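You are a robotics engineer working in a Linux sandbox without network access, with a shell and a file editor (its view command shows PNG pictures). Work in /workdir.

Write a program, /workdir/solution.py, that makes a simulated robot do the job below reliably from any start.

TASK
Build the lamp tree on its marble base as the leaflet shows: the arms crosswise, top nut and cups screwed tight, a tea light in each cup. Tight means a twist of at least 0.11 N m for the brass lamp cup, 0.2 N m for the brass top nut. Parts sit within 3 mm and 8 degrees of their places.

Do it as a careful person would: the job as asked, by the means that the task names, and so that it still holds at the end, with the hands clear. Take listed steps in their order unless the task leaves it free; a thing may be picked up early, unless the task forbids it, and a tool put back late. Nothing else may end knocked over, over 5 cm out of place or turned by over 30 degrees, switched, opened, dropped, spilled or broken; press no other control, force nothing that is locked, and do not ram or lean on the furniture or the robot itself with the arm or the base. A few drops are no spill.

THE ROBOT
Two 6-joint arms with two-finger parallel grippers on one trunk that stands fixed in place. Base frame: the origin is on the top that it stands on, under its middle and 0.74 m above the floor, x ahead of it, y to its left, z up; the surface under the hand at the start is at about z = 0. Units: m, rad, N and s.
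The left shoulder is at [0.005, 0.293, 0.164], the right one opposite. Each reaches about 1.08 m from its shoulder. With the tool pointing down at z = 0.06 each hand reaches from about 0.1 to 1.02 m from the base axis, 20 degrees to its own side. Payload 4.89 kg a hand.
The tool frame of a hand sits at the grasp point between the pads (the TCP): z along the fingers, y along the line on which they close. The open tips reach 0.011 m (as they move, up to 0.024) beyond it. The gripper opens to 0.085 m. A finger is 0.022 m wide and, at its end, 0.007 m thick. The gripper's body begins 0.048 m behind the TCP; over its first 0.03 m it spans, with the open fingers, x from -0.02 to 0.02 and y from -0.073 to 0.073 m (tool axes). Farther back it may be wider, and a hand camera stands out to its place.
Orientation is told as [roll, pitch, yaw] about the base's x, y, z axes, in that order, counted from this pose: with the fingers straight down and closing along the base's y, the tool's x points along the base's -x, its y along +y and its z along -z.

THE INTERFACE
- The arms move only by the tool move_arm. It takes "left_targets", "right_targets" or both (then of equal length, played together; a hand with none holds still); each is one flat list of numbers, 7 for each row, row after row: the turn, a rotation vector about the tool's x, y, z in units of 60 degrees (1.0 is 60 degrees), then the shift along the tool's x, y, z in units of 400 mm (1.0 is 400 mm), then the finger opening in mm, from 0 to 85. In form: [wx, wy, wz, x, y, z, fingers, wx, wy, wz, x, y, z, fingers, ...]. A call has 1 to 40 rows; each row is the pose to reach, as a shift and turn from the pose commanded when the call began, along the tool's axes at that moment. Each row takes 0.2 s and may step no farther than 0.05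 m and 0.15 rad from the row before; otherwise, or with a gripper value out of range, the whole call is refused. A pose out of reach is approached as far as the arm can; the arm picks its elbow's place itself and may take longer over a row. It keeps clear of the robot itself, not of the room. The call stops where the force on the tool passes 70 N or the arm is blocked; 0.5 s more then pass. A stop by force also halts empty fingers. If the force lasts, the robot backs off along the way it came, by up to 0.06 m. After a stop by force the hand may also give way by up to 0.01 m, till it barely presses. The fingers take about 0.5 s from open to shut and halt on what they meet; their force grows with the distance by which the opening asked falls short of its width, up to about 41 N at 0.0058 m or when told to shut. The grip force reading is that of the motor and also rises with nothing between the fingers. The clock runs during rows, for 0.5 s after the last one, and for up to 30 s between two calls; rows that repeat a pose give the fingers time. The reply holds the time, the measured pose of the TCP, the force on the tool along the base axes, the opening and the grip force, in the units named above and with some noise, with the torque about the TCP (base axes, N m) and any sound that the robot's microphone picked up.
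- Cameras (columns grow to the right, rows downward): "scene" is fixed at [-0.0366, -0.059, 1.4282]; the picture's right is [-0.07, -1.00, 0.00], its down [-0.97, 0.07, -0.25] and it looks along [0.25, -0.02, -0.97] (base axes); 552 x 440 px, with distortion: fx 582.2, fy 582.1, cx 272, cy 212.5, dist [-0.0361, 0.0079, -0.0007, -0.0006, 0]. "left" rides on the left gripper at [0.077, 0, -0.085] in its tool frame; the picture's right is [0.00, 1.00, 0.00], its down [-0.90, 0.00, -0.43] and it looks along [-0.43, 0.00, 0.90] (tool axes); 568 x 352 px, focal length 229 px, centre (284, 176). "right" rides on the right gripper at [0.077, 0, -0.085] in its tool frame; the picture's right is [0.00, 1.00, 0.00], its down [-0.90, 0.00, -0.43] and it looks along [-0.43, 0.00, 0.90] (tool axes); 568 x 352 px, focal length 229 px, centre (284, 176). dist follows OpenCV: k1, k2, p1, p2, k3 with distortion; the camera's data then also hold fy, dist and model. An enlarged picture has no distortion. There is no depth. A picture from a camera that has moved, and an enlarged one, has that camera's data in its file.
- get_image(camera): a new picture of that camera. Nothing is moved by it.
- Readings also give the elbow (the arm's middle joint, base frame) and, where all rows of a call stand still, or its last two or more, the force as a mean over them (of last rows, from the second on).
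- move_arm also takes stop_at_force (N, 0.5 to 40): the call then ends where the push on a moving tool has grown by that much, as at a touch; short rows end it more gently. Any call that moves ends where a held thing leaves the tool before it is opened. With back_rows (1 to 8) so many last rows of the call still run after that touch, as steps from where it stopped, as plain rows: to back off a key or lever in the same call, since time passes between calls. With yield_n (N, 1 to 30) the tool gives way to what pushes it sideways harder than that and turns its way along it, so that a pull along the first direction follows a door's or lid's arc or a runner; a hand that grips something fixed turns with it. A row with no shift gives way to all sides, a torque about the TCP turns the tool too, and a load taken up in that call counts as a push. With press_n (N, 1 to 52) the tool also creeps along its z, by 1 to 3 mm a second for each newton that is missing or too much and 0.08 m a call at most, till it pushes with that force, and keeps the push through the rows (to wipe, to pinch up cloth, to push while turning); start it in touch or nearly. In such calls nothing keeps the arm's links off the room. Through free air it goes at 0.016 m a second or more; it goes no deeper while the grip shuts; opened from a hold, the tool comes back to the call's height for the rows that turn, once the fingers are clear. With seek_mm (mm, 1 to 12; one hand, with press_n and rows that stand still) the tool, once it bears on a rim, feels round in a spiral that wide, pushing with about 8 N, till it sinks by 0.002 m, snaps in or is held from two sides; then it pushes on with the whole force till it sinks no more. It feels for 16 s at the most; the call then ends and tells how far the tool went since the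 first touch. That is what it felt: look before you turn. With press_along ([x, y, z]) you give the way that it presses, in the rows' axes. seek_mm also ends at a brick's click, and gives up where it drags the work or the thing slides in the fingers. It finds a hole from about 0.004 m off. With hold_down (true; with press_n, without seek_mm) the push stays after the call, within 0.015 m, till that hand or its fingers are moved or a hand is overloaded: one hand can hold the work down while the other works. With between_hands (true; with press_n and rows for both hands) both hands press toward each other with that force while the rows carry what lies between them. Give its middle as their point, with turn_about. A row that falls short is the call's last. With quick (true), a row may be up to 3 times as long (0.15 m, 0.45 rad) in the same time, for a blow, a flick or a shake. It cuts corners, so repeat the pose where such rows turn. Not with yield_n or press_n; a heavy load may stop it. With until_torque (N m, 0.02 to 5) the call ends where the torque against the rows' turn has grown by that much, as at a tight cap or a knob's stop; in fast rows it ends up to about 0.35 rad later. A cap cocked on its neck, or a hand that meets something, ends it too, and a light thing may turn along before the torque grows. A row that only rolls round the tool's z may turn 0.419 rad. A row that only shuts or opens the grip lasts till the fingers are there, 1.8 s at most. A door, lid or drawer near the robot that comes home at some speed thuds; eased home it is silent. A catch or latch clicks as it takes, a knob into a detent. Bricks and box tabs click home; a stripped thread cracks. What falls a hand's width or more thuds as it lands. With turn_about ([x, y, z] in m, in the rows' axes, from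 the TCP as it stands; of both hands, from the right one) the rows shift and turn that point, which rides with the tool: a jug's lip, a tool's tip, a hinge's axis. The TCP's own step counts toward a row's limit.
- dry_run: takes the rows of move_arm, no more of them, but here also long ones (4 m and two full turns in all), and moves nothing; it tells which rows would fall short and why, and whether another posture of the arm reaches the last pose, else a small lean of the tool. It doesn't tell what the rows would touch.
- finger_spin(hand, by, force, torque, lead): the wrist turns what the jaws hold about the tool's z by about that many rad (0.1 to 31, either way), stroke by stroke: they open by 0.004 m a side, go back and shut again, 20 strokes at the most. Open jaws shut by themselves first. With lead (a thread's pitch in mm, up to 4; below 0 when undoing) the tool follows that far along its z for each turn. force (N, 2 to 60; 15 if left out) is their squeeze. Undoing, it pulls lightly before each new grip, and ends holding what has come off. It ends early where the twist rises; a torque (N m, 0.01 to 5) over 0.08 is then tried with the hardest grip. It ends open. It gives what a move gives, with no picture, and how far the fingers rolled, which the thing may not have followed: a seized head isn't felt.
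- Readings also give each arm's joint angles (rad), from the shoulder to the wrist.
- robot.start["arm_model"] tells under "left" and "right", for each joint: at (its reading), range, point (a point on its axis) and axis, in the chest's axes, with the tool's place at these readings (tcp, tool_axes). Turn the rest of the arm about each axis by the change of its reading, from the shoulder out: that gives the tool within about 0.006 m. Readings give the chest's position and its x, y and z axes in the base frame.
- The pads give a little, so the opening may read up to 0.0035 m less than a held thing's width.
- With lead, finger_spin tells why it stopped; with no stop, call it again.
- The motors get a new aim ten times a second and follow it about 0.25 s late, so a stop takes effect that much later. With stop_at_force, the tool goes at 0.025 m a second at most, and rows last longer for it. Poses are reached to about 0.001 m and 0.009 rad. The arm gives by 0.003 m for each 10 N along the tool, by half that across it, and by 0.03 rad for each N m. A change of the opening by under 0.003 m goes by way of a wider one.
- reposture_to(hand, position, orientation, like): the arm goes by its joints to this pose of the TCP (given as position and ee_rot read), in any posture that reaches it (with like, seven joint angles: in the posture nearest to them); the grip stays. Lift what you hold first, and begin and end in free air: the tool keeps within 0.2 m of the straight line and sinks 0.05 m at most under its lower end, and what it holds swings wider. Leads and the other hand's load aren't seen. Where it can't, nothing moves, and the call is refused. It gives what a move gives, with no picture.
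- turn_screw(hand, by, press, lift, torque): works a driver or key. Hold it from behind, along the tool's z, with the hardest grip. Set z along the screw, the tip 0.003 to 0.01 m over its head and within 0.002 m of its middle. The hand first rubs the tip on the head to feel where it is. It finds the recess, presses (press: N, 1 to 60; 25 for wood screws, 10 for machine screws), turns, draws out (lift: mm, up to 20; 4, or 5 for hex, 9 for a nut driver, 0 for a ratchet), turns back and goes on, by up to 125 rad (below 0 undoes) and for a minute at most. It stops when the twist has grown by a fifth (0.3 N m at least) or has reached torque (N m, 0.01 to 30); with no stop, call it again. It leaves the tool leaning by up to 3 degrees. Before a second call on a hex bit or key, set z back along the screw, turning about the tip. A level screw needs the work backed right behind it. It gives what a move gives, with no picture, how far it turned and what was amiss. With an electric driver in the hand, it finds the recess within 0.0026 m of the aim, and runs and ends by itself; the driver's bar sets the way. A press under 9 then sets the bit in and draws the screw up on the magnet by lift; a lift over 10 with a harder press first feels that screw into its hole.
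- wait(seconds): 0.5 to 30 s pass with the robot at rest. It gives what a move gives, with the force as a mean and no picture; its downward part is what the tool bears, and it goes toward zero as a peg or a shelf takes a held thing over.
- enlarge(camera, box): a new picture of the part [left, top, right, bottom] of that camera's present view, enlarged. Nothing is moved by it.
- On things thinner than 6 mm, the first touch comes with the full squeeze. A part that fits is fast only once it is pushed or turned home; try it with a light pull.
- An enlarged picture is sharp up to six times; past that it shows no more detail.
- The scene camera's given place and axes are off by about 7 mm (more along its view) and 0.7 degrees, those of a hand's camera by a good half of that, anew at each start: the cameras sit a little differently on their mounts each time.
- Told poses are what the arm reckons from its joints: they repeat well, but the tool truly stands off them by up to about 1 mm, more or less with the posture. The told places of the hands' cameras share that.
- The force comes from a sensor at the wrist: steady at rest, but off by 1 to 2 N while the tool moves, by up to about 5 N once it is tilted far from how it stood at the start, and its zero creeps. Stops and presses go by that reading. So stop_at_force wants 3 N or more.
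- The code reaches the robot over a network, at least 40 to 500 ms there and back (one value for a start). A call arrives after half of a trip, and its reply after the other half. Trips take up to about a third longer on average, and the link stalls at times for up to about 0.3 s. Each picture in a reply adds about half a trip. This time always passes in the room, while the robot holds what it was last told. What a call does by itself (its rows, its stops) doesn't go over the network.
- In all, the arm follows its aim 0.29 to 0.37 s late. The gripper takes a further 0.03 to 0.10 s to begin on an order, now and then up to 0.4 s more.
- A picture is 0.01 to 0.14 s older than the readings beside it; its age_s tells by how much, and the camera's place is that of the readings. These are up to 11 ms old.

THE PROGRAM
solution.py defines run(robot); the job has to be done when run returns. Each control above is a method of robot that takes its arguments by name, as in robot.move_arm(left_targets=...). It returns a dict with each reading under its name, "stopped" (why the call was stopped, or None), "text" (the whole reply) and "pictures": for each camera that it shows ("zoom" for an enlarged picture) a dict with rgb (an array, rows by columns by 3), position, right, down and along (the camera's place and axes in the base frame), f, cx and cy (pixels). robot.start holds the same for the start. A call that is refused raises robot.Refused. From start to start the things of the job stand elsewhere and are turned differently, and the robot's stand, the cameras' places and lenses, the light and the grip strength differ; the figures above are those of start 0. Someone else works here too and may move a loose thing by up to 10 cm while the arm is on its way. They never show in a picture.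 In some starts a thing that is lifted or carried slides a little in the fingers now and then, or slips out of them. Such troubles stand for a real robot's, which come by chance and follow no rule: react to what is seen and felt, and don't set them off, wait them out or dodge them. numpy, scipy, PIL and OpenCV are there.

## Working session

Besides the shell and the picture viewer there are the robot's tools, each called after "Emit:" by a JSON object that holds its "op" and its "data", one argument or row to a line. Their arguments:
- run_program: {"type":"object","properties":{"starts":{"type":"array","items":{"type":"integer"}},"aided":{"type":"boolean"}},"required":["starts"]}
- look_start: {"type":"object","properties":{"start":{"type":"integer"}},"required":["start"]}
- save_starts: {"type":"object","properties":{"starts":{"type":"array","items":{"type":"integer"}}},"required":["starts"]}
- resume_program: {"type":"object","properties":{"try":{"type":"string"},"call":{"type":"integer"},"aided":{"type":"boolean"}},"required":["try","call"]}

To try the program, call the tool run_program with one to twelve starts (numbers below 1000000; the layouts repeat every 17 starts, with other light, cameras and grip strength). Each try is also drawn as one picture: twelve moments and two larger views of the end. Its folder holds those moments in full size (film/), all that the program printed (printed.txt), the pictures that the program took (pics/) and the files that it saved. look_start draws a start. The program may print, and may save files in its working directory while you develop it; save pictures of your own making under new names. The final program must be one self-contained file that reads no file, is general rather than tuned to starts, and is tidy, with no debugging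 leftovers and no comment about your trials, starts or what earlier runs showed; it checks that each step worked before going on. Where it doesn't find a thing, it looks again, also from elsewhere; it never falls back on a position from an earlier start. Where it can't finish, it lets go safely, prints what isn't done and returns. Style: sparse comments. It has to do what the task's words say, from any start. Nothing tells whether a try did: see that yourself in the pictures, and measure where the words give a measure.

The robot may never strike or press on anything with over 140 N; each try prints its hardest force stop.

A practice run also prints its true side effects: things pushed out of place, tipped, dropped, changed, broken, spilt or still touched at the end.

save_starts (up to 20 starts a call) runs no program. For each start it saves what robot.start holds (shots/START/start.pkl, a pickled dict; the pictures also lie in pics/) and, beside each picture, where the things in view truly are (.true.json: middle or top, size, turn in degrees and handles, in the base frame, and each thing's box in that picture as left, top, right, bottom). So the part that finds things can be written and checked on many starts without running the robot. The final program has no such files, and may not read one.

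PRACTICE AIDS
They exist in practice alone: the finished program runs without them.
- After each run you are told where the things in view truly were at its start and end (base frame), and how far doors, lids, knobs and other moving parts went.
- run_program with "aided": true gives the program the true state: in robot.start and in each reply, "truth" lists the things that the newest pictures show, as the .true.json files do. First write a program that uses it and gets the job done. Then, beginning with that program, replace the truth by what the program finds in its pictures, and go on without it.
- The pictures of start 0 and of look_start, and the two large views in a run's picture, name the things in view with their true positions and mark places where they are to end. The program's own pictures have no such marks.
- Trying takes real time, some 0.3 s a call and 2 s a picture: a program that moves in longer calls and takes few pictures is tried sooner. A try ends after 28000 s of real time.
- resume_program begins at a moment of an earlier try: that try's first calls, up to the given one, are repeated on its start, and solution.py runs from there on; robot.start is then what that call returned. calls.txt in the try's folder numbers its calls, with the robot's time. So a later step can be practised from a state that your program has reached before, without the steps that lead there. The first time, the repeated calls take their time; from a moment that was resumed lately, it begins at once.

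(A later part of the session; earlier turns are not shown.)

```bash
cd /workdir && cat src/a_head.py src/b_body.py src/c_parts.py src/d_plan.py
```

```text
"""Builds the lamp tree: red bead, long arm, green bead, short arm, top nut, four cups, four tea lights."""
from collections import Counter, namedtuple
from functools import cached_property
from itertools import product

import cv2
import numpy as np
from scipy import ndimage
from scipy.spatial.transform import Rotation

UP = np.array([0.0, 0.0, 1.0])
DOWNWARD = np.diag([-1.0, 1.0, -1.0])
MIRROR = np.array([1.0, -1.0, 1.0])


class Trouble(Exception):
    """A step did not work out."""


class NoWay(Trouble):
    """An arm can't get to a pose."""


def turn(vector):
    return Rotation.from_rotvec(vector).as_matrix()


def turn_vector(matrix):
    return Rotation.from_matrix(matrix).as_rotvec()


def about_z(angle):
    return turn(np.multiply.outer(angle, UP))


def wrap(angle, period=2 * np.pi):
    return (angle + period / 2) % period - period / 2


def nearest_angle(angles, wanted):
    return angles[np.argmin(abs(wrap(angles - wanted)))]


def unit(v):
    return v / np.maximum(np.linalg.norm(v, axis=-1, keepdims=True), 1e-12)


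def heading(frame):
    return np.arctan2(frame[1, 0], frame[0, 0])


def tipped(yaw, lean):
    return about_z(yaw) @ turn(np.multiply.outer(lean, [0.0, -1.0, 0.0]))


def tool_frame(yaw, tilt):
    """A negative tilt leans the hand away from its camera, which brings the camera over the fingers."""
    return tipped(yaw, tilt) @ DOWNWARD


def yaw_and_tilt(frame):
    yaw = np.arctan2(-frame[0, 1], frame[1, 1])
    ahead = frame[:2, 2] @ [np.cos(yaw), np.sin(yaw)]
    return yaw, np.arctan2(ahead, -frame[2, 2])


# ---------------------------------------------------------------- the robot's body

SHOULDER_OUT, FOREARM_OUT, WRIST_OUT = 0.138, 0.007, 0.134
UPPER_ARM, FOREARM, WRIST_LINK, TOOL_LENGTH = 0.425, 0.392, 0.1, 0.242
MAST = np.array([[0, 0, 0.02, 0.055], [0, 0, 0.06, 0.05], [0.025, 0, 0.1, 0.045], [-0.04, 0, 0.1, 0.045],
                 [-0.09, 0, 0.1, 0.045]] + [[-0.28 * h, 0, 0.11 + h, 0.03] for h in np.arange(0.03, 1.0, 0.035)])


def fingertip(opening):
    """How far the fingertips reach beyond the TCP."""
    return np.sqrt(0.057 ** 2 - (opening / 2 - 0.0055) ** 2) - 0.0323


def hand_balls(opening):
    """Balls (x, y, z, radius) in the tool frame that cover the gripper and its camera."""
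    tip, half = fingertip(opening), opening / 2
    balls = [[0, 0, -0.135, 0.043], [0, 0, -0.1, 0.043], [-0.032, 0, -0.088, 0.022],
             [0.052, 0, -0.103, 0.012], [0.083, 0, -0.098, 0.024], [0, 0, -0.068, 0.023]]
    for s in (-1, 1):
        balls += [[0, s * 0.028, -0.07, 0.024], [0, s * 0.054, -0.066, 0.022],
                  [0, s * (half / 2 + 0.037), tip / 2 - 0.056, 0.018],
                  [0, s * (half + 0.004), tip - 0.05, 0.015], [0, s * (half + 0.02), tip - 0.052, 0.015]]
        balls += [[x, s * (half + 0.004 + 0.1 * back), tip - back, 0.006 + 0.05 * back]
                  for x in (-0.006, 0.006) for back in (0.006, 0.018, 0.03)]
    return np.array(balls)


class Arm:
    """Kinematics of one arm, elbow up and wrist outward; the left arm mirrors the right."""

    def __init__(self, name, start):
        model = start["arm_model"][name]
        self.name = name
        self.flip = MIRROR if name == "left" else np.ones(3)
        self.shoulder = (np.array(model["point"][0]) + [0, 0, start["chest position"][2]]) * self.flip
        self.limits = np.delete(np.array(model["range"]), 2, axis=0)

    def solve(self, place, frame, margin=0.06):
        """Joint angles for tool poses; NaN where a pose is out of reach or near a limit."""
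        frame = frame * self.flip[:, None] * self.flip
        x, z = frame[..., 0], frame[..., 2]
        wrist = place * self.flip - TOOL_LENGTH * z - self.shoulder
        with np.errstate(invalid="ignore"):
            reach = np.sqrt(wrist[..., 0] ** 2 + wrist[..., 1] ** 2 - WRIST_OUT ** 2)
            pan = np.arctan2(wrist[..., 1], wrist[..., 0]) - np.arctan2(WRIST_OUT, reach)
            ahead, inward = self._plane(pan)
            bend = np.arccos(np.sum(z * inward, -1))
            pitch = np.arctan2(-np.sum(z * ahead, -1), -z[..., 2])
            link = np.cos(pitch)[..., None] * ahead - np.sin(pitch)[..., None] * UP
            a, b = reach - WRIST_LINK * np.cos(pitch), wrist[..., 2] + WRIST_LINK * np.sin(pitch)
            elbow = np.arccos((a * a + b * b - UPPER_ARM ** 2 - FOREARM ** 2) / (2 * UPPER_ARM * FOREARM))
            lift = np.arctan2(a, b) - np.arctan2(FOREARM * np.sin(elbow), UPPER_ARM + FOREARM * np.cos(elbow))
            roll = np.arctan2(-np.sum(x * np.cross(z, link), -1), -np.sum(x * link, -1))
            q = np.stack([pan, lift, elbow, lift + elbow - pitch, bend, roll], -1)
            good = ((q > self.limits[:, 0] + margin) & (q < self.limits[:, 1] - margin)).all(-1)
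            good &= (reach > 0.08) & (elbow > 0.25) & (np.sin(bend) > 0.35)
        return np.where(good[..., None], q, np.nan)

    @staticmethod
    def _plane(pan):
        c, s, zero = np.cos(pan), np.sin(pan), np.zeros_like(pan)
        return np.stack([c, s, zero], -1), np.stack([-s, c, zero], -1)

    def link_balls(self, q):
        """Centres (poses, balls, 3) and radii of balls that cover the links, from the foot to the wrist."""
        ahead, inward = self._plane(q[:, 0])

        def slanted(angle):
            return np.sin(angle)[:, None] * ahead + np.cos(angle)[:, None] * UP

        upper, fore = slanted(q[:, 1]), slanted(q[:, 1] + q[:, 2])
        pitch = q[:, 1] + q[:, 2] - q[:, 3]
        link = slanted(pitch + np.pi / 2)
        tool = np.cos(q[:, 4:5]) * inward - np.sin(q[:, 4:5]) * slanted(pitch)
        shoulder = self.shoulder + 0 * ahead
        elbow = shoulder + UPPER_ARM * upper
        knuckle = elbow + FOREARM * fore
        wrist = knuckle + WRIST_OUT * inward
        balls = [(shoulder + h * UP, r) for h, r in ((-0.15, 0.078), (-0.1, 0.066), (-0.05, 0.064), (0.01, 0.068))]
        balls += [(shoulder + d * inward, r) for d, r in ((0.06, 0.063), (0.11, 0.064), (0.15, 0.07))]
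        balls += [(shoulder + SHOULDER_OUT * inward + d * upper, 0.056) for d in np.linspace(0.07, 0.355, 7)]
        balls += [(elbow + d * inward, r) for d, r in ((0.15, 0.07), (0.09, 0.064), (0.03, 0.063))]
        balls += [(elbow + FOREARM_OUT * inward + d * fore, r)
                  for d, r in zip(np.linspace(0.04, 0.35, 9), [0.054, 0.048] + [0.043] * 7)]
        balls += [(knuckle + d * inward, r) for d, r in ((-0.015, 0.05), (0.04, 0.043), (0.085, 0.043))]
        balls += [(wrist + d * link, r) for d, r in ((-0.017, 0.048), (0.025, 0.043), (0.06, 0.043))]
        balls += [(wrist + WRIST_LINK * link + d * tool, r) for d, r in ((-0.017, 0.048), (0.03, 0.043), (0.07, 0.043))]
        return np.stack([c for c, _ in balls], 1) * self.flip, np.array([r for _, r in balls])

    def balls(self, place, frame, opening, q=None):
        """Balls (x, y, z, radius) in the base frame that cover the whole arm."""
        centres, radii = self.link_balls((self.solve(place, frame) if q is None else q)[None])
        tool = hand_balls(opening)
        return np.vstack([np.c_[centres[0], radii], np.c_[place + tool[:, :3] @ frame.T, tool[:, 3]]])


# ---------------------------------------------------------------- shapes (origin at the middle of the foot)

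class Solid:
    """A profile of (distance from the axis, height), swept round a circle or, with half sizes, round a rectangle.

    A hollow one hides nothing; a shiny one mirrors the felt and shows no edges while it stands upright.
    """

    GRID = 0.0001

    def __init__(self, profile, half=None, at=(0, 0, 0), hollow=False, shiny=False, spacing=0.0013):
        self.profile = profile = np.array(profile, float) / 1000
        self.half, self.at = half and np.array(half) / 1000, np.array(at) / 1000
        self.hollow, self.shiny = hollow, shiny
        if half:
            signs = np.array([[1, 1], [-1, 1], [-1, -1], [1, -1]])
            flat = signs * (self.half + profile[:, :1, None])
        else:
            angles = np.arange(48) * np.pi / 24
            flat = profile[:, :1, None] * np.c_[np.cos(angles), np.sin(angles)]
        self.rings = self.at + np.dstack([flat, np.broadcast_to(profile[:, 1:], flat.shape[:2])])
        self._list_edges(spacing)
        self.low = profile.min(0) - 3 * self.GRID
        cells = np.round((profile - self.low) / self.GRID).astype(np.int32)
        section = cv2.fillPoly(np.zeros(cells.max(0)[::-1] + 4, np.uint8), [cells], 1)
        self.section = cv2.erode(section, np.ones((5, 5)), borderValue=0).astype(bool)

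    def _list_edges(self, spacing):
        corner = self.rings
        beside = np.roll(corner, -1, 1)
        normal = unit(np.cross(beside[1:] - corner[:-1], corner[1:] - beside[:-1]))
        below, above = np.concatenate([normal[-1:], normal]), np.concatenate([normal, normal[:1]])
        groups = [(corner[1:-1], beside[1:-1], below[1:-1], above[1:-1]),
                  (corner[:-1], corner[1:], np.roll(normal, 1, 1), normal)]
        first, last, one, other = (np.concatenate([group[i].reshape(-1, 3) for group in groups]) for i in range(4))
        ends = np.cumsum(np.linalg.norm(last - first, axis=1))
        marks = np.arange(spacing / 2, ends[-1], spacing)
        edge = np.searchsorted(ends, marks)
        self.points = last[edge] - (ends[edge] - marks)[:, None] * unit(last - first)[edge]
        self.tangents, self.faces = unit(last - first)[edge], np.stack([one[edge], other[edge]])
        self.crease = (self.faces[0] * self.faces[1]).sum(1) < np.cos(0.6)

    def edges(self, eye):
        """Points and directions of the creases and outlines that face the eye."""
        facing = (self.faces * (eye - self.points)).sum(2) > 0
        shown = (facing[0] != facing[1]) | (facing[0] & self.crease)
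        return self.points[shown], self.tangents[shown]

    def blocks(self, starts, rays):
        """Which of the rays run through the solid."""
        with np.errstate(divide="ignore", invalid="ignore"):
            bounds = (np.array([self.rings.min((0, 1)), self.rings.max((0, 1))])[:, None] - starts) / rays
        enters, leaves = np.maximum(bounds.min(0).max(1), 0.0006), bounds.max(0).min(1)
        crossing = (enters < leaves) & (not self.hollow)
        steps = enters[crossing, None] + (leaves - enters)[crossing, None] * np.linspace(0, 1, 40)
        crossing[crossing] = self.contains(starts[crossing, None] + steps[..., None] * rays[crossing, None]).any(1)
        return crossing

    def contains(self, points):
        x, y, z = np.moveaxis(points - self.at, -1, 0)
        out = np.hypot(x, y) if self.half is None else np.maximum(abs(x) - self.half[0], abs(y) - self.half[1])
        rows, columns = self.section.shape
        row = np.clip((z - self.low[1]) / self.GRID + 0.5, 0, rows - 1).astype(int)
        column = np.clip((out - self.low[0]) / self.GRID + 0.5, 6 * (self.low[0] < 0), columns - 1).astype(int)
        return self.section[row, column]


def block(half, height, spacing):
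    """A box; sizes in mm. Rounded edges show a little below the true top."""
    return Solid([(-min(half), 0), (0, 0), (0, height), (-min(half), height)], half, spacing=spacing)


def bead(girth, height, neck=12.0, collar=3.5, band=2.0, proud=0.15):
    """A barrel with a collar at each end and a band round its middle; sizes in mm."""
    middle, sag = height / 2, girth - proud - neck
    arc = ((middle - collar) ** 2 + sag ** 2) / (2 * sag)
    belly = [(neck + sag - arc + np.sqrt(arc ** 2 - (z - middle) ** 2), z) for z in np.linspace(collar, middle - band, 6)]
    lower = [(8.8, middle), (8.85, 1.05), (9.9, 0), (13.5, 0), (13.5, collar), *belly, (girth, middle - band)]
    return [Solid(lower + [(r, height - z) for r, z in lower[::-1]])]


def bar(half_length):
    stud = [(0, 15), (2.85, 15), (2.93, 22.2), (2.1, 23.1), (0, 23.1)]
    hole = Solid([(0.3, 14.9), (0, 14.9), (0, 14.85)], (6, 6), hollow=True)
    return [block((half_length + 0.1, 15.1), 14.2, 0.003), hole] + [
        Solid(stud, at=(side * (half_length - 16), 0, 0), spacing=0.0008) for side in (-1, 1)]


SHAPES = {
    "base": [block((65.1, 65.1), 30.5, 0.005),
             Solid([(-5.9, 32), (0, 32), (0, 154.2), (-1.6, 156.2), (-5.9, 156.2)], (5.92, 5.92), spacing=0.0017),
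             Solid([(0, 156.2), (3.9, 156.2), (3.9, 166.8), (3, 168.2), (0, 168.2)], spacing=0.001)],
    "red bead": bead(20.95, 40),
    "green bead": bead(17.9, 55),
    "long arm": bar(116),
    "short arm": bar(84),
    "top nut": [Solid([(0, 0), (13.45, 0), (13.5, 13.8), (6, 19), (8.9, 21.4), (10.15, 24), (10.4, 26.5),
                       (9.9, 29.3), (8.4, 32), (6, 34.1), (2.9, 35.5), (1.25, 45.6), (0, 46)])],
    "cup": [Solid([(0, 0), (12, 0), (12, 10), (22.3, 11), (22.55, 23), (20.75, 23), (20.4, 13), (0, 13)])],
    "tea light": [Solid([(0, 0), (19, 0), (19.05, 17.9), (0, 17.9)], shiny=True)] + [
        Solid([(rim, 17.85), (rim, 17.9), (0, 17.9)], hollow=True) for rim in (18.25, 19.05)],
}

HEIGHT = {kind: max(solid.rings[..., 2].max() for solid in solids) for kind, solids in SHAPES.items()}
WIDTH = {kind: 2 * solids[0].rings[..., 1].max() for kind, solids in SHAPES.items()}
BAR_REACH = {"long arm": 0.116, "short arm": 0.084}
SLAB_HALF, SLAB_TOP, POST_HALF, TIP_TOP = 0.065, 0.032, 0.006, 0.168
BAR_HALF, BAR_TOP, STUD_INSET, CUP_FLOOR = 0.015, 0.015, 0.016, 0.013


def prism(middle, half=(0, 0), yaw=0.0, radius=0.0, low=0.0, high=0.0, slope=0.0):
    """An upright obstacle with rounded corners; with a slope it rises as a wedge along its x."""
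    return [middle[0], middle[1], yaw, half[0], half[1], radius, low, high, slope]


class Part:
    def __init__(self, kind, place, frame=np.eye(3)):
        self.kind, self.place, self.frame = kind, np.array(place, float), np.array(frame, float)

    @classmethod
    def resting(cls, kind, middle, frame):
        """A part that lies on the table."""
        part = cls(kind, np.zeros(3), frame)
        part.place = np.r_[middle[:2] - part.middle[:2], -part.lowest]
        return part

    @property
    def middle(self):
        return self.at([0, 0, HEIGHT[self.kind] / 2])

    @property
    def lowest(self):
        return self.at(SHAPES[self.kind][0].rings)[..., 2].min()

    @property
    def lean(self):
        return np.arccos(np.clip(self.frame[2, 2], -1, 1))

    @property
    def upright(self):
        return self.lean < 0.25

    def flipped(self):
        return Part(self.kind, self.at([0, 0, HEIGHT[self.kind]]), self.frame * [1, -1, -1])

    def copy(self):
        return Part(self.kind, self.place, self.frame)

    def at(self, points):
        return self.place + np.asarray(points, float) @ self.frame.T

    def surroundings(self, margin):
        points = self.at(np.vstack([solid.rings.reshape(-1, 3) for solid in SHAPES[self.kind]]))
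        return points[:, None] + margin * np.array([[1, 0, 0], [0, 1, 0], [-1, 0, 0], [0, -1, 0]])

    def balls(self):
        """Balls (x, y, z, radius) in the part's own frame that cover it."""
        if self.kind in BAR_REACH:
            end = BAR_REACH[self.kind] - 0.009
            return np.array([[x, y, 0.009, 0.012] for x in np.linspace(-end, end, 15) for y in (-0.006, 0.006)])
        radius, height = WIDTH[self.kind] / 2, HEIGHT[self.kind]
        if height > 1.2 * radius:
            return np.array([[0, 0, z, radius] for z in (0.75 * radius, height - 0.75 * radius)])
        ring = np.arange(8) * np.pi / 4
        return np.array([[(radius - 0.01) * np.cos(a), (radius - 0.01) * np.sin(a), height / 2, 0.012] for a in ring])

    def prisms(self):
        z, yaw = self.place[2], heading(self.frame)
        if self.kind == "base":
            return [prism(self.place, (SLAB_HALF, SLAB_HALF), yaw, high=z + SLAB_TOP),
                    prism(self.place, (POST_HALF, POST_HALF), yaw, high=z + TIP_TOP)]
        corners = self.at(np.vstack([solid.rings.reshape(-1, 3) for solid in SHAPES[self.kind][:1]]))
        low, high = corners[:, 2].min(), corners[:, 2].max()
        if self.kind in BAR_REACH:
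            studs = [prism(self.stud(side), radius=0.003, low=high, high=high + 0.009) for side in (-1, 1)]
            return [prism(self.place, (BAR_REACH[self.kind], BAR_HALF), yaw, low=low, high=high + 0.001)] + studs
        radius = np.linalg.norm((corners - self.middle)[:, :2], axis=1).max()
        return [prism(self.middle, radius=radius, low=low, high=high)]

    def stud(self, side):
        return self.at([side * (BAR_REACH[self.kind] - STUD_INSET), 0, BAR_TOP])


# ---------------------------------------------------------------- clearance and routes
# A pose is (x, y, z, yaw, tilt).

def gap_to_prisms(points, prisms):
    x, y, yaw, half_x, half_y, radius, low, high, slope = prisms.T.astype(np.float32)
    dx, dy, z = points[..., 0:1] - x, points[..., 1:2] - y, points[..., 2:3]
    u, v = dx * np.cos(yaw) + dy * np.sin(yaw), dy * np.cos(yaw) - dx * np.sin(yaw)
    flat = np.hypot(np.maximum(abs(u) - half_x, 0), np.maximum(abs(v) - half_y, 0)) - radius
    gap = np.hypot(np.maximum(flat, 0), np.maximum(np.maximum(low - z, z - high), 0))
    over_wedge = np.where(slope > 0, (z - slope * (u + half_x)) / np.hypot(1, slope), 0)
    return np.maximum(gap, over_wedge).min(-1)


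def gap_to_balls(points, centres, radii):
    centres = centres.astype(np.float32)
    squares = (points ** 2).sum(-1)[..., None] + (centres ** 2).sum(-1)[..., None, :]
    squares -= 2 * points @ np.swapaxes(centres, -1, -2)
    return (np.sqrt(np.maximum(squares, 0)) - radii.astype(np.float32)).min(-1)


def between(a, b, step=0.015, angle=0.06):
    """Evenly spaced poses after a, up to and including b."""
    a, b = np.asarray(a, float), np.asarray(b, float)
    count = np.ceil(max(np.linalg.norm(b[:3] - a[:3]) / step, np.linalg.norm(b[3:] - a[3:]) / angle, 1))
    return a + np.outer(np.arange(1, count + 1) / count, b - a)


class Space:
    """What one arm, with given balls at its tool, has to keep clear of."""

    LINK_MARGIN, HAND_TO_SHOULDER = 0.01, 0.018

    def __init__(self, arm, tool_balls, prisms, balls, bounds):
        self.arm, self.tool_balls, self.balls, self.bounds = arm, tool_balls, balls, bounds
        self.prisms = np.array(prisms or [prism((9, 9))])
        # The shoulder's housing sweeps low over the table, so a tree near it bars all that lies beyond.
        pans, housing = np.arange(1.5, -3, -0.05), 6
        centres, radii = arm.link_balls(np.outer(pans, [1, 0, 0, 0, 0, 0]))
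        barred = gap_to_prisms(centres[:, housing], self.prisms) < radii[housing] + self.LINK_MARGIN + 0.004
        self.least_pan = pans[barred].max(initial=-4)

    def slack(self, poses):
        """The least clearance of each pose; -1 where it is out of reach."""
        poses = np.atleast_2d(poses)
        if len(poses) > 300:
            return np.concatenate([self.slack(poses[i:i + 300]) for i in range(0, len(poses), 300)])
        return self.slack_at(poses[:, :3], tool_frame(poses[:, 3], poses[:, 4]))

    def slack_at(self, places, frames):
        q = self.arm.solve(places, frames)
        reached = q[:, 0] > self.least_pan
        result = np.full(len(places), -1.0)
        if not reached.any():
            return result
        links, link_radii = self.arm.link_balls(q[reached])
        tool = places[reached, None] + self.tool_balls[:, :3] @ np.swapaxes(frames[reached], 1, 2)
        foot, trunk, wrist = 4, 17, 29
        points = np.concatenate([links[:, foot:], tool], 1).astype(np.float32)
        radii = np.concatenate([link_radii[foot:] + self.LINK_MARGIN, self.tool_balls[:, 3]])
        gap = np.minimum(gap_to_prisms(points, self.prisms), gap_to_balls(points, self.balls[:, :3], self.balls[:, 3]))
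        right, left, back = self.bounds
        gap = np.minimum.reduce([gap, points[..., 1] - right, left - points[..., 1], back - points[..., 0]])
        gap = np.minimum(gap, points[..., 2] + np.where(radii < 0.013, 0.015, 0))
        outer = slice(wrist - foot, None)
        gap[:, outer] = np.minimum(gap[:, outer], gap_to_balls(points[:, outer], links[:, :trunk], link_radii[:trunk]))
        hand = slice(len(link_radii) - foot, None)
        guarded = link_radii[:wrist] + self.HAND_TO_SHOULDER * (np.arange(wrist) < trunk)
        gap[:, hand] = np.minimum(gap[:, hand], gap_to_balls(points[:, hand], links[:, :wrist], guarded))
        result[reached] = (gap - radii).min(1)
        return result

    def route(self, start, goal, wanted):
        """Corner poses of a way from start to goal that keeps the wanted clearance except near its ends; or None."""
        start, goal = np.array(start, float), np.array(goal, float)
        first, last = self.slack([start, goal])
        first = 0 if first == -1 else first
        if last < min(0, first) - 0.002:
            return None
        joints = [self.arm.solve(pose[:3], tool_frame(*pose[3:]), margin=-1) for pose in (start, goal)]
        unwinding = np.nan_to_num((joints[1] - joints[0]) @ [1, 0, 0, 0, 0, -1]) * self.arm.flip[1]
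        goal[3] = start[3] + unwinding + wrap(goal[3] - start[3] - unwinding)

        def free_share(a, b):
            poses = between(a, b)
            need = np.minimum.reduce([np.full(len(poses), wanted)] + [
                slack - 0.002 + 0.12 * np.linalg.norm(poses[:, :3] - end[:3], axis=1)
                for slack, end in ((first, start), (last, goal))])
            return np.logical_and.accumulate(self.slack(poses) >= need).mean()

        def lifted(pose, z):
            return np.r_[pose[:2], max(pose[2], z), pose[3:]]

        for z in (0, 0.1, 0.15, 0.2, 0.25, 0.3, 0.36):
            corners = [start, lifted(start, z), lifted(goal, z), goal]
            if all(free_share(a, b) == 1 for a, b in zip(corners, corners[1:])):
                return shorten(corners, free_share)
        corners = search_route(start, goal, free_share)
        return shorten(corners, free_share) if corners else None


def shorten(corners, free_share):
    kept, i = [], 0
    while i < len(corners) - 1:
        i = next(j for j in range(len(corners) - 1, i, -1) if j == i + 1 or free_share(corners[i], corners[j]) == 1)
        kept.append(corners[i])
    return kept


def search_route(start, goal, free_share):
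    """Grows a random tree from either end until the two meet."""
    random = np.random.default_rng(0)
    scale = np.array([1, 1, 1, 0.08, 0.25])
    low = np.minimum(start, goal) - [0.15, 0.15, 0, 0.7, 0.3]
    high = np.maximum(start, goal) + [0.25, 0.15, 0.15, 0.7, 0.3]
    trees = [[[start]], [[goal]]]

    def grow(tree, aim):
        branch = tree[np.argmin(np.linalg.norm((np.array([branch[-1] for branch in tree]) - aim) * scale, axis=1))]
        share = free_share(branch[-1], aim)
        if share > 0:
            tree.append(branch + [branch[-1] + (aim - branch[-1]) * (share if share == 1 else 0.8 * share)])
        return share

    for attempt in range(800):
        grown, other = trees[attempt % 2], trees[1 - attempt % 2]
        if grow(grown, random.uniform(low, high)) > 0 and grow(other, grown[-1][-1]) == 1:
            return trees[0][-1] + trees[1][-1][-2::-1]
    return None
```

```bash
cd /workdir && cat src/e_sight.py src/f_find.py
```

```text
# ---------------------------------------------------------------- pictures and edge fitting

def edge_strength(step):
    return step / (step + 0.15)


def commonest(vectors, spread):
    """The middle of the densest cluster."""
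    near = np.linalg.norm(vectors[:, None] - vectors, axis=2) < spread
    return np.median(vectors[near[near.sum(1).argmax()]], 0)


class Camera:
    """A hand's camera: where it sits in the tool frame, and the colour of the felt as it sees it."""

    def __init__(self, data, tool):
        place, frame = tool
        self.place = frame.T @ (data["position"] - place)
        self.axes = self.told_axes = frame.T @ np.c_[data["right"], data["down"], data["along"]]
        self.f, self.centre = data["f"], np.array([data["cx"], data["cy"]]) - 0.5
        self.size, self.felt = np.array(data["rgb"].shape[1::-1]), None


class View:
    """What a hand's camera sees from one pose, past the balls that cover the robot and past the part it holds."""

    def __init__(self, camera, tool, balls, held):
        self.camera, self.tool, self.held = camera, tool, held
        self.f, self.centre, self.size = camera.f, camera.centre, camera.size
        self.balls = balls[(balls[:, :3] - self.eye) @ self.axes[:, 2] > balls[:, 3] + 0.005]

    @property
    def eye(self):
        return self.tool[0] + self.tool[1] @ self.camera.place

    @property
    def axes(self):
        return self.tool[1] @ self.camera.axes

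    def project(self, points):
        local = (points - self.eye) @ self.axes
        return self.centre + self.f * local[..., :2] / np.maximum(local[..., 2:], 1e-3)

    def scale(self, point):
        return self.f / max((point - self.eye) @ self.axes[:, 2], 1e-3)

    def on_level(self, pixels, z):
        rays = np.concatenate([(pixels - self.centre) / self.f, np.ones_like(pixels[..., :1])], -1) @ self.axes.T
        return self.eye + rays * (z - self.eye[2]) / np.minimum(rays[..., 2:], -1e-3)

    def shows(self, points, parts=()):
        """Which points lie in the picture and are hidden neither by the robot nor by the parts."""
        pixels, rays = self.project(points), unit(self.eye - points)
        shown = ((pixels > 2) & (pixels < self.size - 3)).all(1)
        offsets = self.balls[:, :3] - points[:, None]
        along = np.maximum((offsets * rays[:, None]).sum(2), 0)
        shown &= ((offsets ** 2).sum(2) - along ** 2 > self.balls[:, 3] ** 2).all(1)
        for part in [*self.held, *parts]:
            for solid in SHAPES[part.kind]:
                shown[shown] = ~solid.blocks((points[shown] - part.place) @ part.frame, rays[shown] @ part.frame)
        return shown


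class Picture(View):
    def __init__(self, data, camera, place, balls, held):
        frame = np.c_[data["right"], data["down"], data["along"]] @ camera.told_axes.T
        super().__init__(camera, (place, turn(turn_vector(frame))), balls, held)
        self.f, self.centre = data["f"], np.array([data["cx"], data["cy"]]) - 0.5
        self.rgb = cv2.GaussianBlur(np.asarray(data["rgb"], np.float32), (0, 0), 0.8)
        self.size = np.array(self.rgb.shape[1::-1])

    def sample(self, pixels):
        grid = pixels.astype(np.float32)
        return cv2.remap(self.rgb, grid[..., 0], grid[..., 1], cv2.INTER_LINEAR, borderMode=cv2.BORDER_REPLICATE)

    def blot(self, pieces):
        """A mask of the convex hulls of some sets of points."""
        mask = np.zeros(self.rgb.shape[:2], np.uint8)
        for points in pieces:
            corners = np.clip(self.project(points.reshape(-1, 3)) * 16, -1e6, 1e6).astype(np.int32)
            cv2.fillConvexPoly(mask, cv2.convexHull(corners), 1, cv2.LINE_8, 4)
        return mask

    def silhouette(self, parts):
        return self.blot(part.at(solid.rings[i:i + 2]) for part in parts for solid in SHAPES[part.kind]
                         for i in range(len(solid.rings) - 1))

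    @cached_property
    def robot_mask(self):
        angles = np.arange(16) * np.pi / 8
        sight = unit(self.balls[:, :3] - self.eye)
        across = unit(np.cross(sight, self.axes[:, 1]))
        rims = across[:, None] * np.cos(angles)[:, None] + np.cross(sight, across)[:, None] * np.sin(angles)[:, None]
        return self.blot(self.balls[:, None, :3] + 1.05 * self.balls[:, None, 3:] * rims) > 0

    @cached_property
    def edge_maps(self):
        """The edge strength across each of eight directions."""
        down, right = np.gradient(self.rgb, axis=(0, 1)) / (self.rgb.mean(2, keepdims=True) + 30)
        angles = np.arange(8, dtype=np.float32) * np.pi / 8
        return [edge_strength(2 * np.linalg.norm(right * np.cos(a) + down * np.sin(a), axis=2)) for a in angles]

    def hidden(self, parts=()):
        """A mask of what the robot, its load and the parts cover."""
        return self.robot_mask | grown(self.silhouette([*self.held, *parts]), 2)

    @cached_property
    def colours(self):
        """For each pixel, the nearest of the known colours; hues count from the felt's."""
        logs = np.log(self.rgb + 6)
        hue = logs[..., [0, 2]] - logs[..., 1:2]
        if self.camera.felt is None:
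            ahead = np.array(list(product(np.arange(0.12, 0.45, 0.012), np.arange(-0.4, 0.4, 0.012), [0])))
            columns, rows = self.project(ahead[self.shows(ahead)]).astype(int).T
            self.camera.felt = commonest(hue[rows, columns], 0.07)
        hue = hue - self.camera.felt
        nearest = np.argmin([((hue - np.float32(tone)) ** 2).sum(2) for _, tone in TONES], 0)
        colours = np.array([colour for colour, _ in TONES], np.uint8)[nearest]
        brightness = self.rgb.max(2)
        colours[(brightness < 32) & (colours <= WHITE)] = DARK
        colours[(brightness > 235) & ((colours == FELT) | (colours == OTHER))] = WHITE
        return colours


class Edges:
    """The edges of some parts as one picture should show them."""

    def __init__(self, picture, parts, covers=()):
        self.picture, self.anchor = picture, parts[0]
        points, tangents = [], []
        for part in parts:
            for solid in [solid for solid in SHAPES[part.kind] if not (solid.shiny and part.upright)]:
                at, along = solid.edges((picture.eye - part.place) @ part.frame)
                points.append(part.at(at))
                tangents.append(along @ part.frame.T)
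        points, tangents = np.vstack(points), np.vstack(tangents)
        shown = picture.shows(points, [*parts, *covers])
        shown &= np.linalg.norm(np.cross(tangents, unit(picture.eye - points)), axis=1) > 0.15
        self.points = (points[shown] - self.anchor.place) @ self.anchor.frame
        self.tangents = tangents[shown] @ self.anchor.frame

    def layout(self):
        """Places, pixels and picture normals of the edge points, and how a shift in space moves the pixels."""
        picture, points = self.picture, self.anchor.at(self.points)
        pixels = picture.project(points)
        along = unit(picture.project(points + 1e-4 * self.tangents @ self.anchor.frame.T) - pixels)
        rates = np.stack([picture.project(points + 1e-5 * axis) - pixels for axis in np.eye(3)], 2) / 1e-5
        return points, pixels, along[:, ::-1] * [1, -1], rates

    def contrast(self, pixels, normals, reach):
        """Offsets along the normals, and the edge strength at each."""
        offsets = np.arange(-np.ceil(reach) - 2, np.ceil(reach) + 2.1, 0.5)
        colours = self.picture.sample(pixels[:, None] + offsets[:, None] * normals[:, None])
        step = np.linalg.norm(colours[:, 4:] - colours[:, :-4], axis=2) / (colours[:, 2:-2].mean(2) + 30)
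        return offsets[2:-2], edge_strength(step)

    def match(self, reach):
        """For each point: its place, the offset of the nearest good edge, the offset's rates and a weight."""
        points, pixels, normals, rates = self.layout()
        rates = np.einsum("ni,nij->nj", normals, rates)
        scale = np.median(np.linalg.norm(rates, axis=1))
        reach = max(reach * scale, 1.5)
        offsets, strength = self.contrast(pixels, normals, reach)
        before, here, after = strength[:, :-2], strength[:, 1:-1], strength[:, 2:]
        merit = here * (here >= before) * (here > after) * np.exp(-(offsets[1:-1] / reach) ** 2)
        pick = np.arange(len(merit)), merit.argmax(1)
        bend = np.minimum(before[pick] - 2 * here[pick] + after[pick], -1e-6)
        found = offsets[1:-1][pick[1]] + np.clip(0.25 * (before[pick] - after[pick]) / bend, -0.25, 0.25)
        noise = np.hypot(0.4, 0.00015 * scale)
        weight = here[pick] ** 2 * (merit[pick] > 0) / (1 + (found / max(noise, reach / 3)) ** 2) ** 2
        return points, found / noise, rates / noise, weight

    def support(self):
        """The share of the points that lie on an edge of the picture."""
        _, offset, _, weight = self.match(0.0006)
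        return np.mean((weight > 0.03) & (abs(offset) < 2))


def search_edges(sights, pivot, reach, axes):
    """The shift and turn, within reach, that brings most edges onto those of the pictures."""
    random, tables = np.random.default_rng(0), []
    for edges in sights:
        points, pixels, normals, rates = (a[::1 + len(a) // 250] for a in edges.layout())
        slopes = np.concatenate([rates @ axes, np.cross((points - pivot)[:, None], rates) @ axes], 2) * reach
        extents = np.sqrt((np.einsum("ni,nij->nj", normals, slopes) ** 2).mean(0))
        direction = np.round(np.arctan2(normals[:, 1], normals[:, 0]) * 8 / np.pi).astype(int) % 8
        tables.append((edges.picture, pixels, direction, slopes, extents))
    best = np.zeros((1, 6))
    for spread, kept in ((1, 25), (0.25, 10), (0.1, 4), (0.03, 1)):
        trials = np.repeat(best, 1500 // len(best), 0)
        trials = np.vstack([best, np.clip(trials + spread * random.uniform(-1, 1, trials.shape), -1, 1)])
        merit = 0
        for picture, pixels, direction, slopes, extents in tables:
            blur = next(b for b in np.geomspace(0.5, 500, 40)
                        if np.prod(np.maximum(spread * extents / b, 1)) < 300 / len(best) ** 0.5)
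            strength = np.stack([cv2.GaussianBlur(layer, (0, 0), blur / 2) for layer in picture.edge_maps])
            at = np.clip(pixels[..., None] + slopes @ trials.T + 0.5, 0, picture.size[:, None] - 1).astype(int)
            merit = merit + strength[direction[:, None], at[:, 1], at[:, 0]].sum(0)
        best = trials[np.argsort(-merit)[:kept]]
    return best[0] * reach


def move_together(parts, shift, spin=(0, 0, 0), pivot=None):
    pivot = parts[0].place if pivot is None else pivot
    for part in parts:
        part.place, part.frame = pivot + shift + turn(spin) @ (part.place - pivot), turn(spin) @ part.frame


def fit(parts, pictures, doubt, covers=(), axes=np.eye(3), pivot=None, camera_doubt=(0,) * 6):
    """Moves the parts, as one body, onto their edges in the pictures; returns how well they then agree (0 to 1).

    doubt tells how far off they may be: three shifts along the axes and three turns about them.
    With camera_doubt the camera's mount is fitted too.
    """
    anchor, camera = parts[0], pictures[0].camera
    pivot = np.zeros(3) if pivot is None else (pivot - anchor.place) @ anchor.frame
    firmness = 4 / np.maximum(np.r_[doubt, camera_doubt], 1e-7) ** 2
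    total = np.zeros(12)

    def look():
        return [edges for edges in (Edges(picture, parts, covers) for picture in pictures) if len(edges.points) > 12]

    sights = look()
    if sights and not any(camera_doubt):
        total[:6] = search_edges(sights, anchor.at(pivot), np.array(doubt), axes)
        move_together(parts, axes @ total[:3], axes @ total[3:6], anchor.at(pivot))
        sights = look()
    if not sights:
        return 0.0
    for width in (0.003, 0.002, 0.0015) * any(camera_doubt) + (0.001, 0.001, 0.0007, 0.0007, 0.0005, 0.0004, 0.0004):
        system, pull = np.diag(firmness), -firmness * total
        for edges in sights:
            points, offset, rates, weight = edges.match(width)
            frame, eye = edges.picture.tool[1], edges.picture.eye
            slopes = np.hstack([rates @ axes, np.cross(points - anchor.at(pivot), rates) @ axes,
                                -rates @ frame, -np.cross(points - eye, rates) @ frame])
            weight = weight * min(1, 200 / len(weight))
            system += slopes.T @ (slopes * weight[:, None])
            pull += slopes.T @ (offset * weight)
        step = np.linalg.solve(system, pull)
        total += step
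        move_together(parts, axes @ step[:3], axes @ step[3:6], anchor.at(pivot))
        camera.place, camera.axes = camera.place + step[6:9], turn(step[9:]) @ camera.axes
    return np.average([edges.support() for edges in sights], weights=[len(edges.points) for edges in sights])


def calibrate(base, pictures):
    """Finds the camera's true mount from pictures of the base at several rolls of the hand.

    Returns whether one mount suits them all about as well as a fit to each alone.
    """
    camera, seen, supports = pictures[0].camera, [], []
    for picture in pictures:
        copy = base.copy()
        fit([copy], [picture], [0.02, 0.02, 0.012, 0, 0, 0.05])
        support = fit([copy], [picture], [0.003, 0.003, 0.005, 0.03, 0.03, 0.02])
        if support > 0.5:
            seen.append((picture, copy))
            supports.append(support)
    if len(seen) < 3:
        return False
    spin = np.median([picture.tool[1].T @ np.cross(copy.frame[:, 2], UP) for picture, copy in seen], 0)
    places = [picture.eye + turn(picture.tool[1] @ spin) @ (copy.place - picture.eye) for picture, copy in seen]
    system = np.vstack([np.c_[np.eye(3)[:, :2], -picture.tool[1]] for picture, _ in seen])
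    answer = np.linalg.lstsq(system, np.concatenate(places), rcond=None)[0]
    camera.place, camera.axes = camera.place + answer[2:], turn(spin) @ camera.axes
    base.place, base.frame = np.r_[answer[:2], 0], about_z(heading(seen[0][1].frame))
    support = fit([base], [picture for picture, _ in seen], [0.01, 0.01, 0, 0, 0, 0.05],
                  camera_doubt=[0.008] * 3 + [0.01] * 3)
    return support > 0.88 * np.mean(supports)


# ---------------------------------------------------------------- finding things

FELT, WHITE, BRASS, WOOD, RED, GREEN, OTHER, DARK = range(8)
TONES = [(FELT, (0, 0)), (FELT, (-0.1, -0.1)), (WHITE, (0.3, 0.16)), (WOOD, (0.53, -0.22)), (WOOD, (0.75, -0.3)),
         (BRASS, (0.6, -0.9)), (BRASS, (0.3, -0.8)), (RED, (1.5, 0.25)), (GREEN, (-0.6, -0.5)), (OTHER, (-0.2, 0.5))]
COLOUR = {"base": WHITE, "red bead": RED, "green bead": GREEN, "long arm": WOOD, "short arm": WOOD,
          "top nut": BRASS, "cup": BRASS, "tea light": WHITE}


def grown(mask, pixels):
    size = 2 * int(round(pixels)) + 1
    return cv2.dilate(mask.astype(np.uint8), cv2.getStructuringElement(cv2.MORPH_ELLIPSE, (size, size))) > 0


def painted(picture, part):
    """Where the picture should show the part's own colour; sides that mirror the felt or lie in shade don't."""
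    if COLOUR[part.kind] not in (WHITE, WOOD):
        return picture.silhouette([part]) > 0
    points = part.at(SHAPES[part.kind][0].rings)
    heights = points[..., 2]
    return picture.blot([points[heights > heights.max() - 0.2 * np.ptp(heights)]]) > 0


def filling(picture, part, hidden):
    """How well the part's outline is filled with its colour (0 to 1); 0 where too little of it shows."""
    core = painted(picture, part)
    glare = (picture.colours == WHITE) & (COLOUR[part.kind] == BRASS)
    colours = picture.colours[core & ~hidden & ~glare & (picture.colours != DARK)]
    if len(colours) < max(0.3 * core.sum(), 20):
        return 0.0
    own = np.mean(colours == COLOUR[part.kind])
    return own + 0.7 * min(own, 1 - own - np.mean(colours == FELT))


def likeness(picture, part, hidden, backdrop=False):
    """How well the picture's colours agree with the part standing free on the felt (0 to 1)."""
    scale = picture.scale(part.place)
    near = grown(picture.silhouette([part]), max(1, 0.001 * scale))
    ring = picture.colours[grown(near, max(2, 0.004 * scale)) & ~(near | hidden | backdrop) & (picture.colours != DARK)]
    if not len(ring):
        return 0.0
    return filling(picture, part, hidden) * np.mean(ring != COLOUR[part.kind]) * min(1, 1.6 * np.mean(ring == FELT))


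def bare_share(picture, part, hidden, margin=0.0):
    """How much felt shows where the part should be."""
    core = ~grown(~painted(picture, part), np.clip(margin * picture.scale(part.place), 1, 10))
    shown = core & ~hidden
    return (picture.colours[shown] == FELT).sum() / max(shown.sum(), 0.3 * core.sum(), 60)


def shown_share(picture, part, hidden):
    """How much of the part is not covered; 0 unless all of it is within the picture."""
    pixels = picture.project(part.at(SHAPES[part.kind][0].rings))
    if not ((pixels > 2) & (pixels < picture.size - 3)).all():
        return 0.0
    return 1 - hidden[grown(painted(picture, part), 2)].mean()


def wick_contrast(picture, light):
    """How clearly a tea light's wick stands out from what is to either side of it; None if it is turned away."""
    axis = light.frame[:, 2]
    across = unit(np.cross(axis, picture.eye - light.place))
    wick = np.array([light.place + height * axis + off * np.cross(axis, across)
                     for height, off in product(np.linspace(0.0185, 0.0205, 5), (-0.0008, 0, 0.0008))])
    wick = wick[picture.shows(wick, [light])]
    if len(wick) < 5:
        return None
    shade = np.log(picture.sample(picture.project(wick[:, None] + np.outer(np.arange(-14, 15) / 4000, across))).mean(2) + 10)
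    steps = np.array([shade[:, 8:-8] - shade[:, :-16], shade[:, 8:-8] - shade[:, 16:]])
    return max(steps.min(0).max(), -steps.max(0).min())


def guesses(picture, kind, hidden, least):
    """Rough poses at which the picture shows a patch of the kind's colour, at least that share of its width across."""
    mask = (picture.colours == COLOUR[kind]) & ~hidden
    mask = ndimage.binary_fill_holes(cv2.morphologyEx(mask.astype(np.uint8), cv2.MORPH_CLOSE, np.ones((3, 3))))
    mask = cv2.morphologyEx(mask.astype(np.uint8), cv2.MORPH_OPEN, np.ones((5, 5)))
    solid = SHAPES[kind][0]
    level = max(map(tuple, solid.profile))[1]
    if solid.half is not None:
        for outline in cv2.findContours(mask, cv2.RETR_EXTERNAL, cv2.CHAIN_APPROX_SIMPLE)[0]:
            points = picture.on_level(outline[:, 0].astype(float), level)
            middle, sides, angle = cv2.minAreaRect(points[:, :2].astype(np.float32))
            if (abs(np.sort(sides) - 2 * np.sort(solid.half)) < 0.026).all():
                yield Part(kind, [*middle, 0], about_z(np.radians(angle + 90 * (sides[1] > sides[0]))))
        return
    depth = cv2.distanceTransform(mask, cv2.DIST_L2, 5)
    peaks = np.argwhere((depth > 2.5) & (depth == ndimage.maximum_filter(depth, 9)))
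    taken = []
    for row, column in sorted(peaks, key=lambda peak: -depth[tuple(peak)]):
        place = picture.on_level(np.array([column, row], float), level)
        size = depth[row, column] / picture.scale(place) / (WIDTH[kind] / 2)
        if least < size < 1.4 and all(np.linalg.norm(place - other) > 0.6 * WIDTH[kind] for other in taken):
            taken.append(place)
            yield Part(kind, [*place[:2], 0])


def slab_guesses(picture, hidden):
    """The base at up to two places where a square of its size holds most white and is best ringed by felt."""
    cell = 0.003
    steps, near = np.arange(-150, 151) * cell, np.arange(-38, 39) * cell
    points = np.dstack(np.broadcast_arrays(picture.eye[0] + steps[:, None], picture.eye[1] + steps, SLAB_TOP))
    pixels = np.clip(picture.project(points), -9, 9999).astype(np.float32)
    evidence = ((picture.colours == WHITE).astype(np.float32) - (picture.colours == FELT)) * ~hidden
    evidence = cv2.remap(evidence, pixels[..., 0], pixels[..., 1], cv2.INTER_LINEAR)
    yaws, merits = np.arange(0, np.pi / 2, 0.06), []
    for c, s in zip(np.cos(yaws), np.sin(yaws)):
        out = np.maximum(abs(c * near[:, None] + s * near), abs(c * near - s * near[:, None])) - SLAB_HALF
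        inside, ring = out < 0, (out > 0) & (out < 0.015)
        whiteness = cv2.filter2D(evidence, -1, inside / inside.sum(), borderType=cv2.BORDER_CONSTANT)
        frame = cv2.filter2D(evidence, -1, ring / -ring.sum(), borderType=cv2.BORDER_CONSTANT)
        merits.append(np.maximum(whiteness, 0) * np.maximum(frame, 0))
    merits = np.array(merits)
    for _ in range(2):
        yaw, row, column = np.unravel_index(np.argmax(merits), merits.shape)
        if merits[yaw, row, column] > 0.12:
            yield Part("base", [*points[row, column, :2], 0], about_z(yaws[yaw]))
        merits[:, np.linalg.norm(points - points[row, column], axis=2) < 2 * SLAB_HALF] = 0
```

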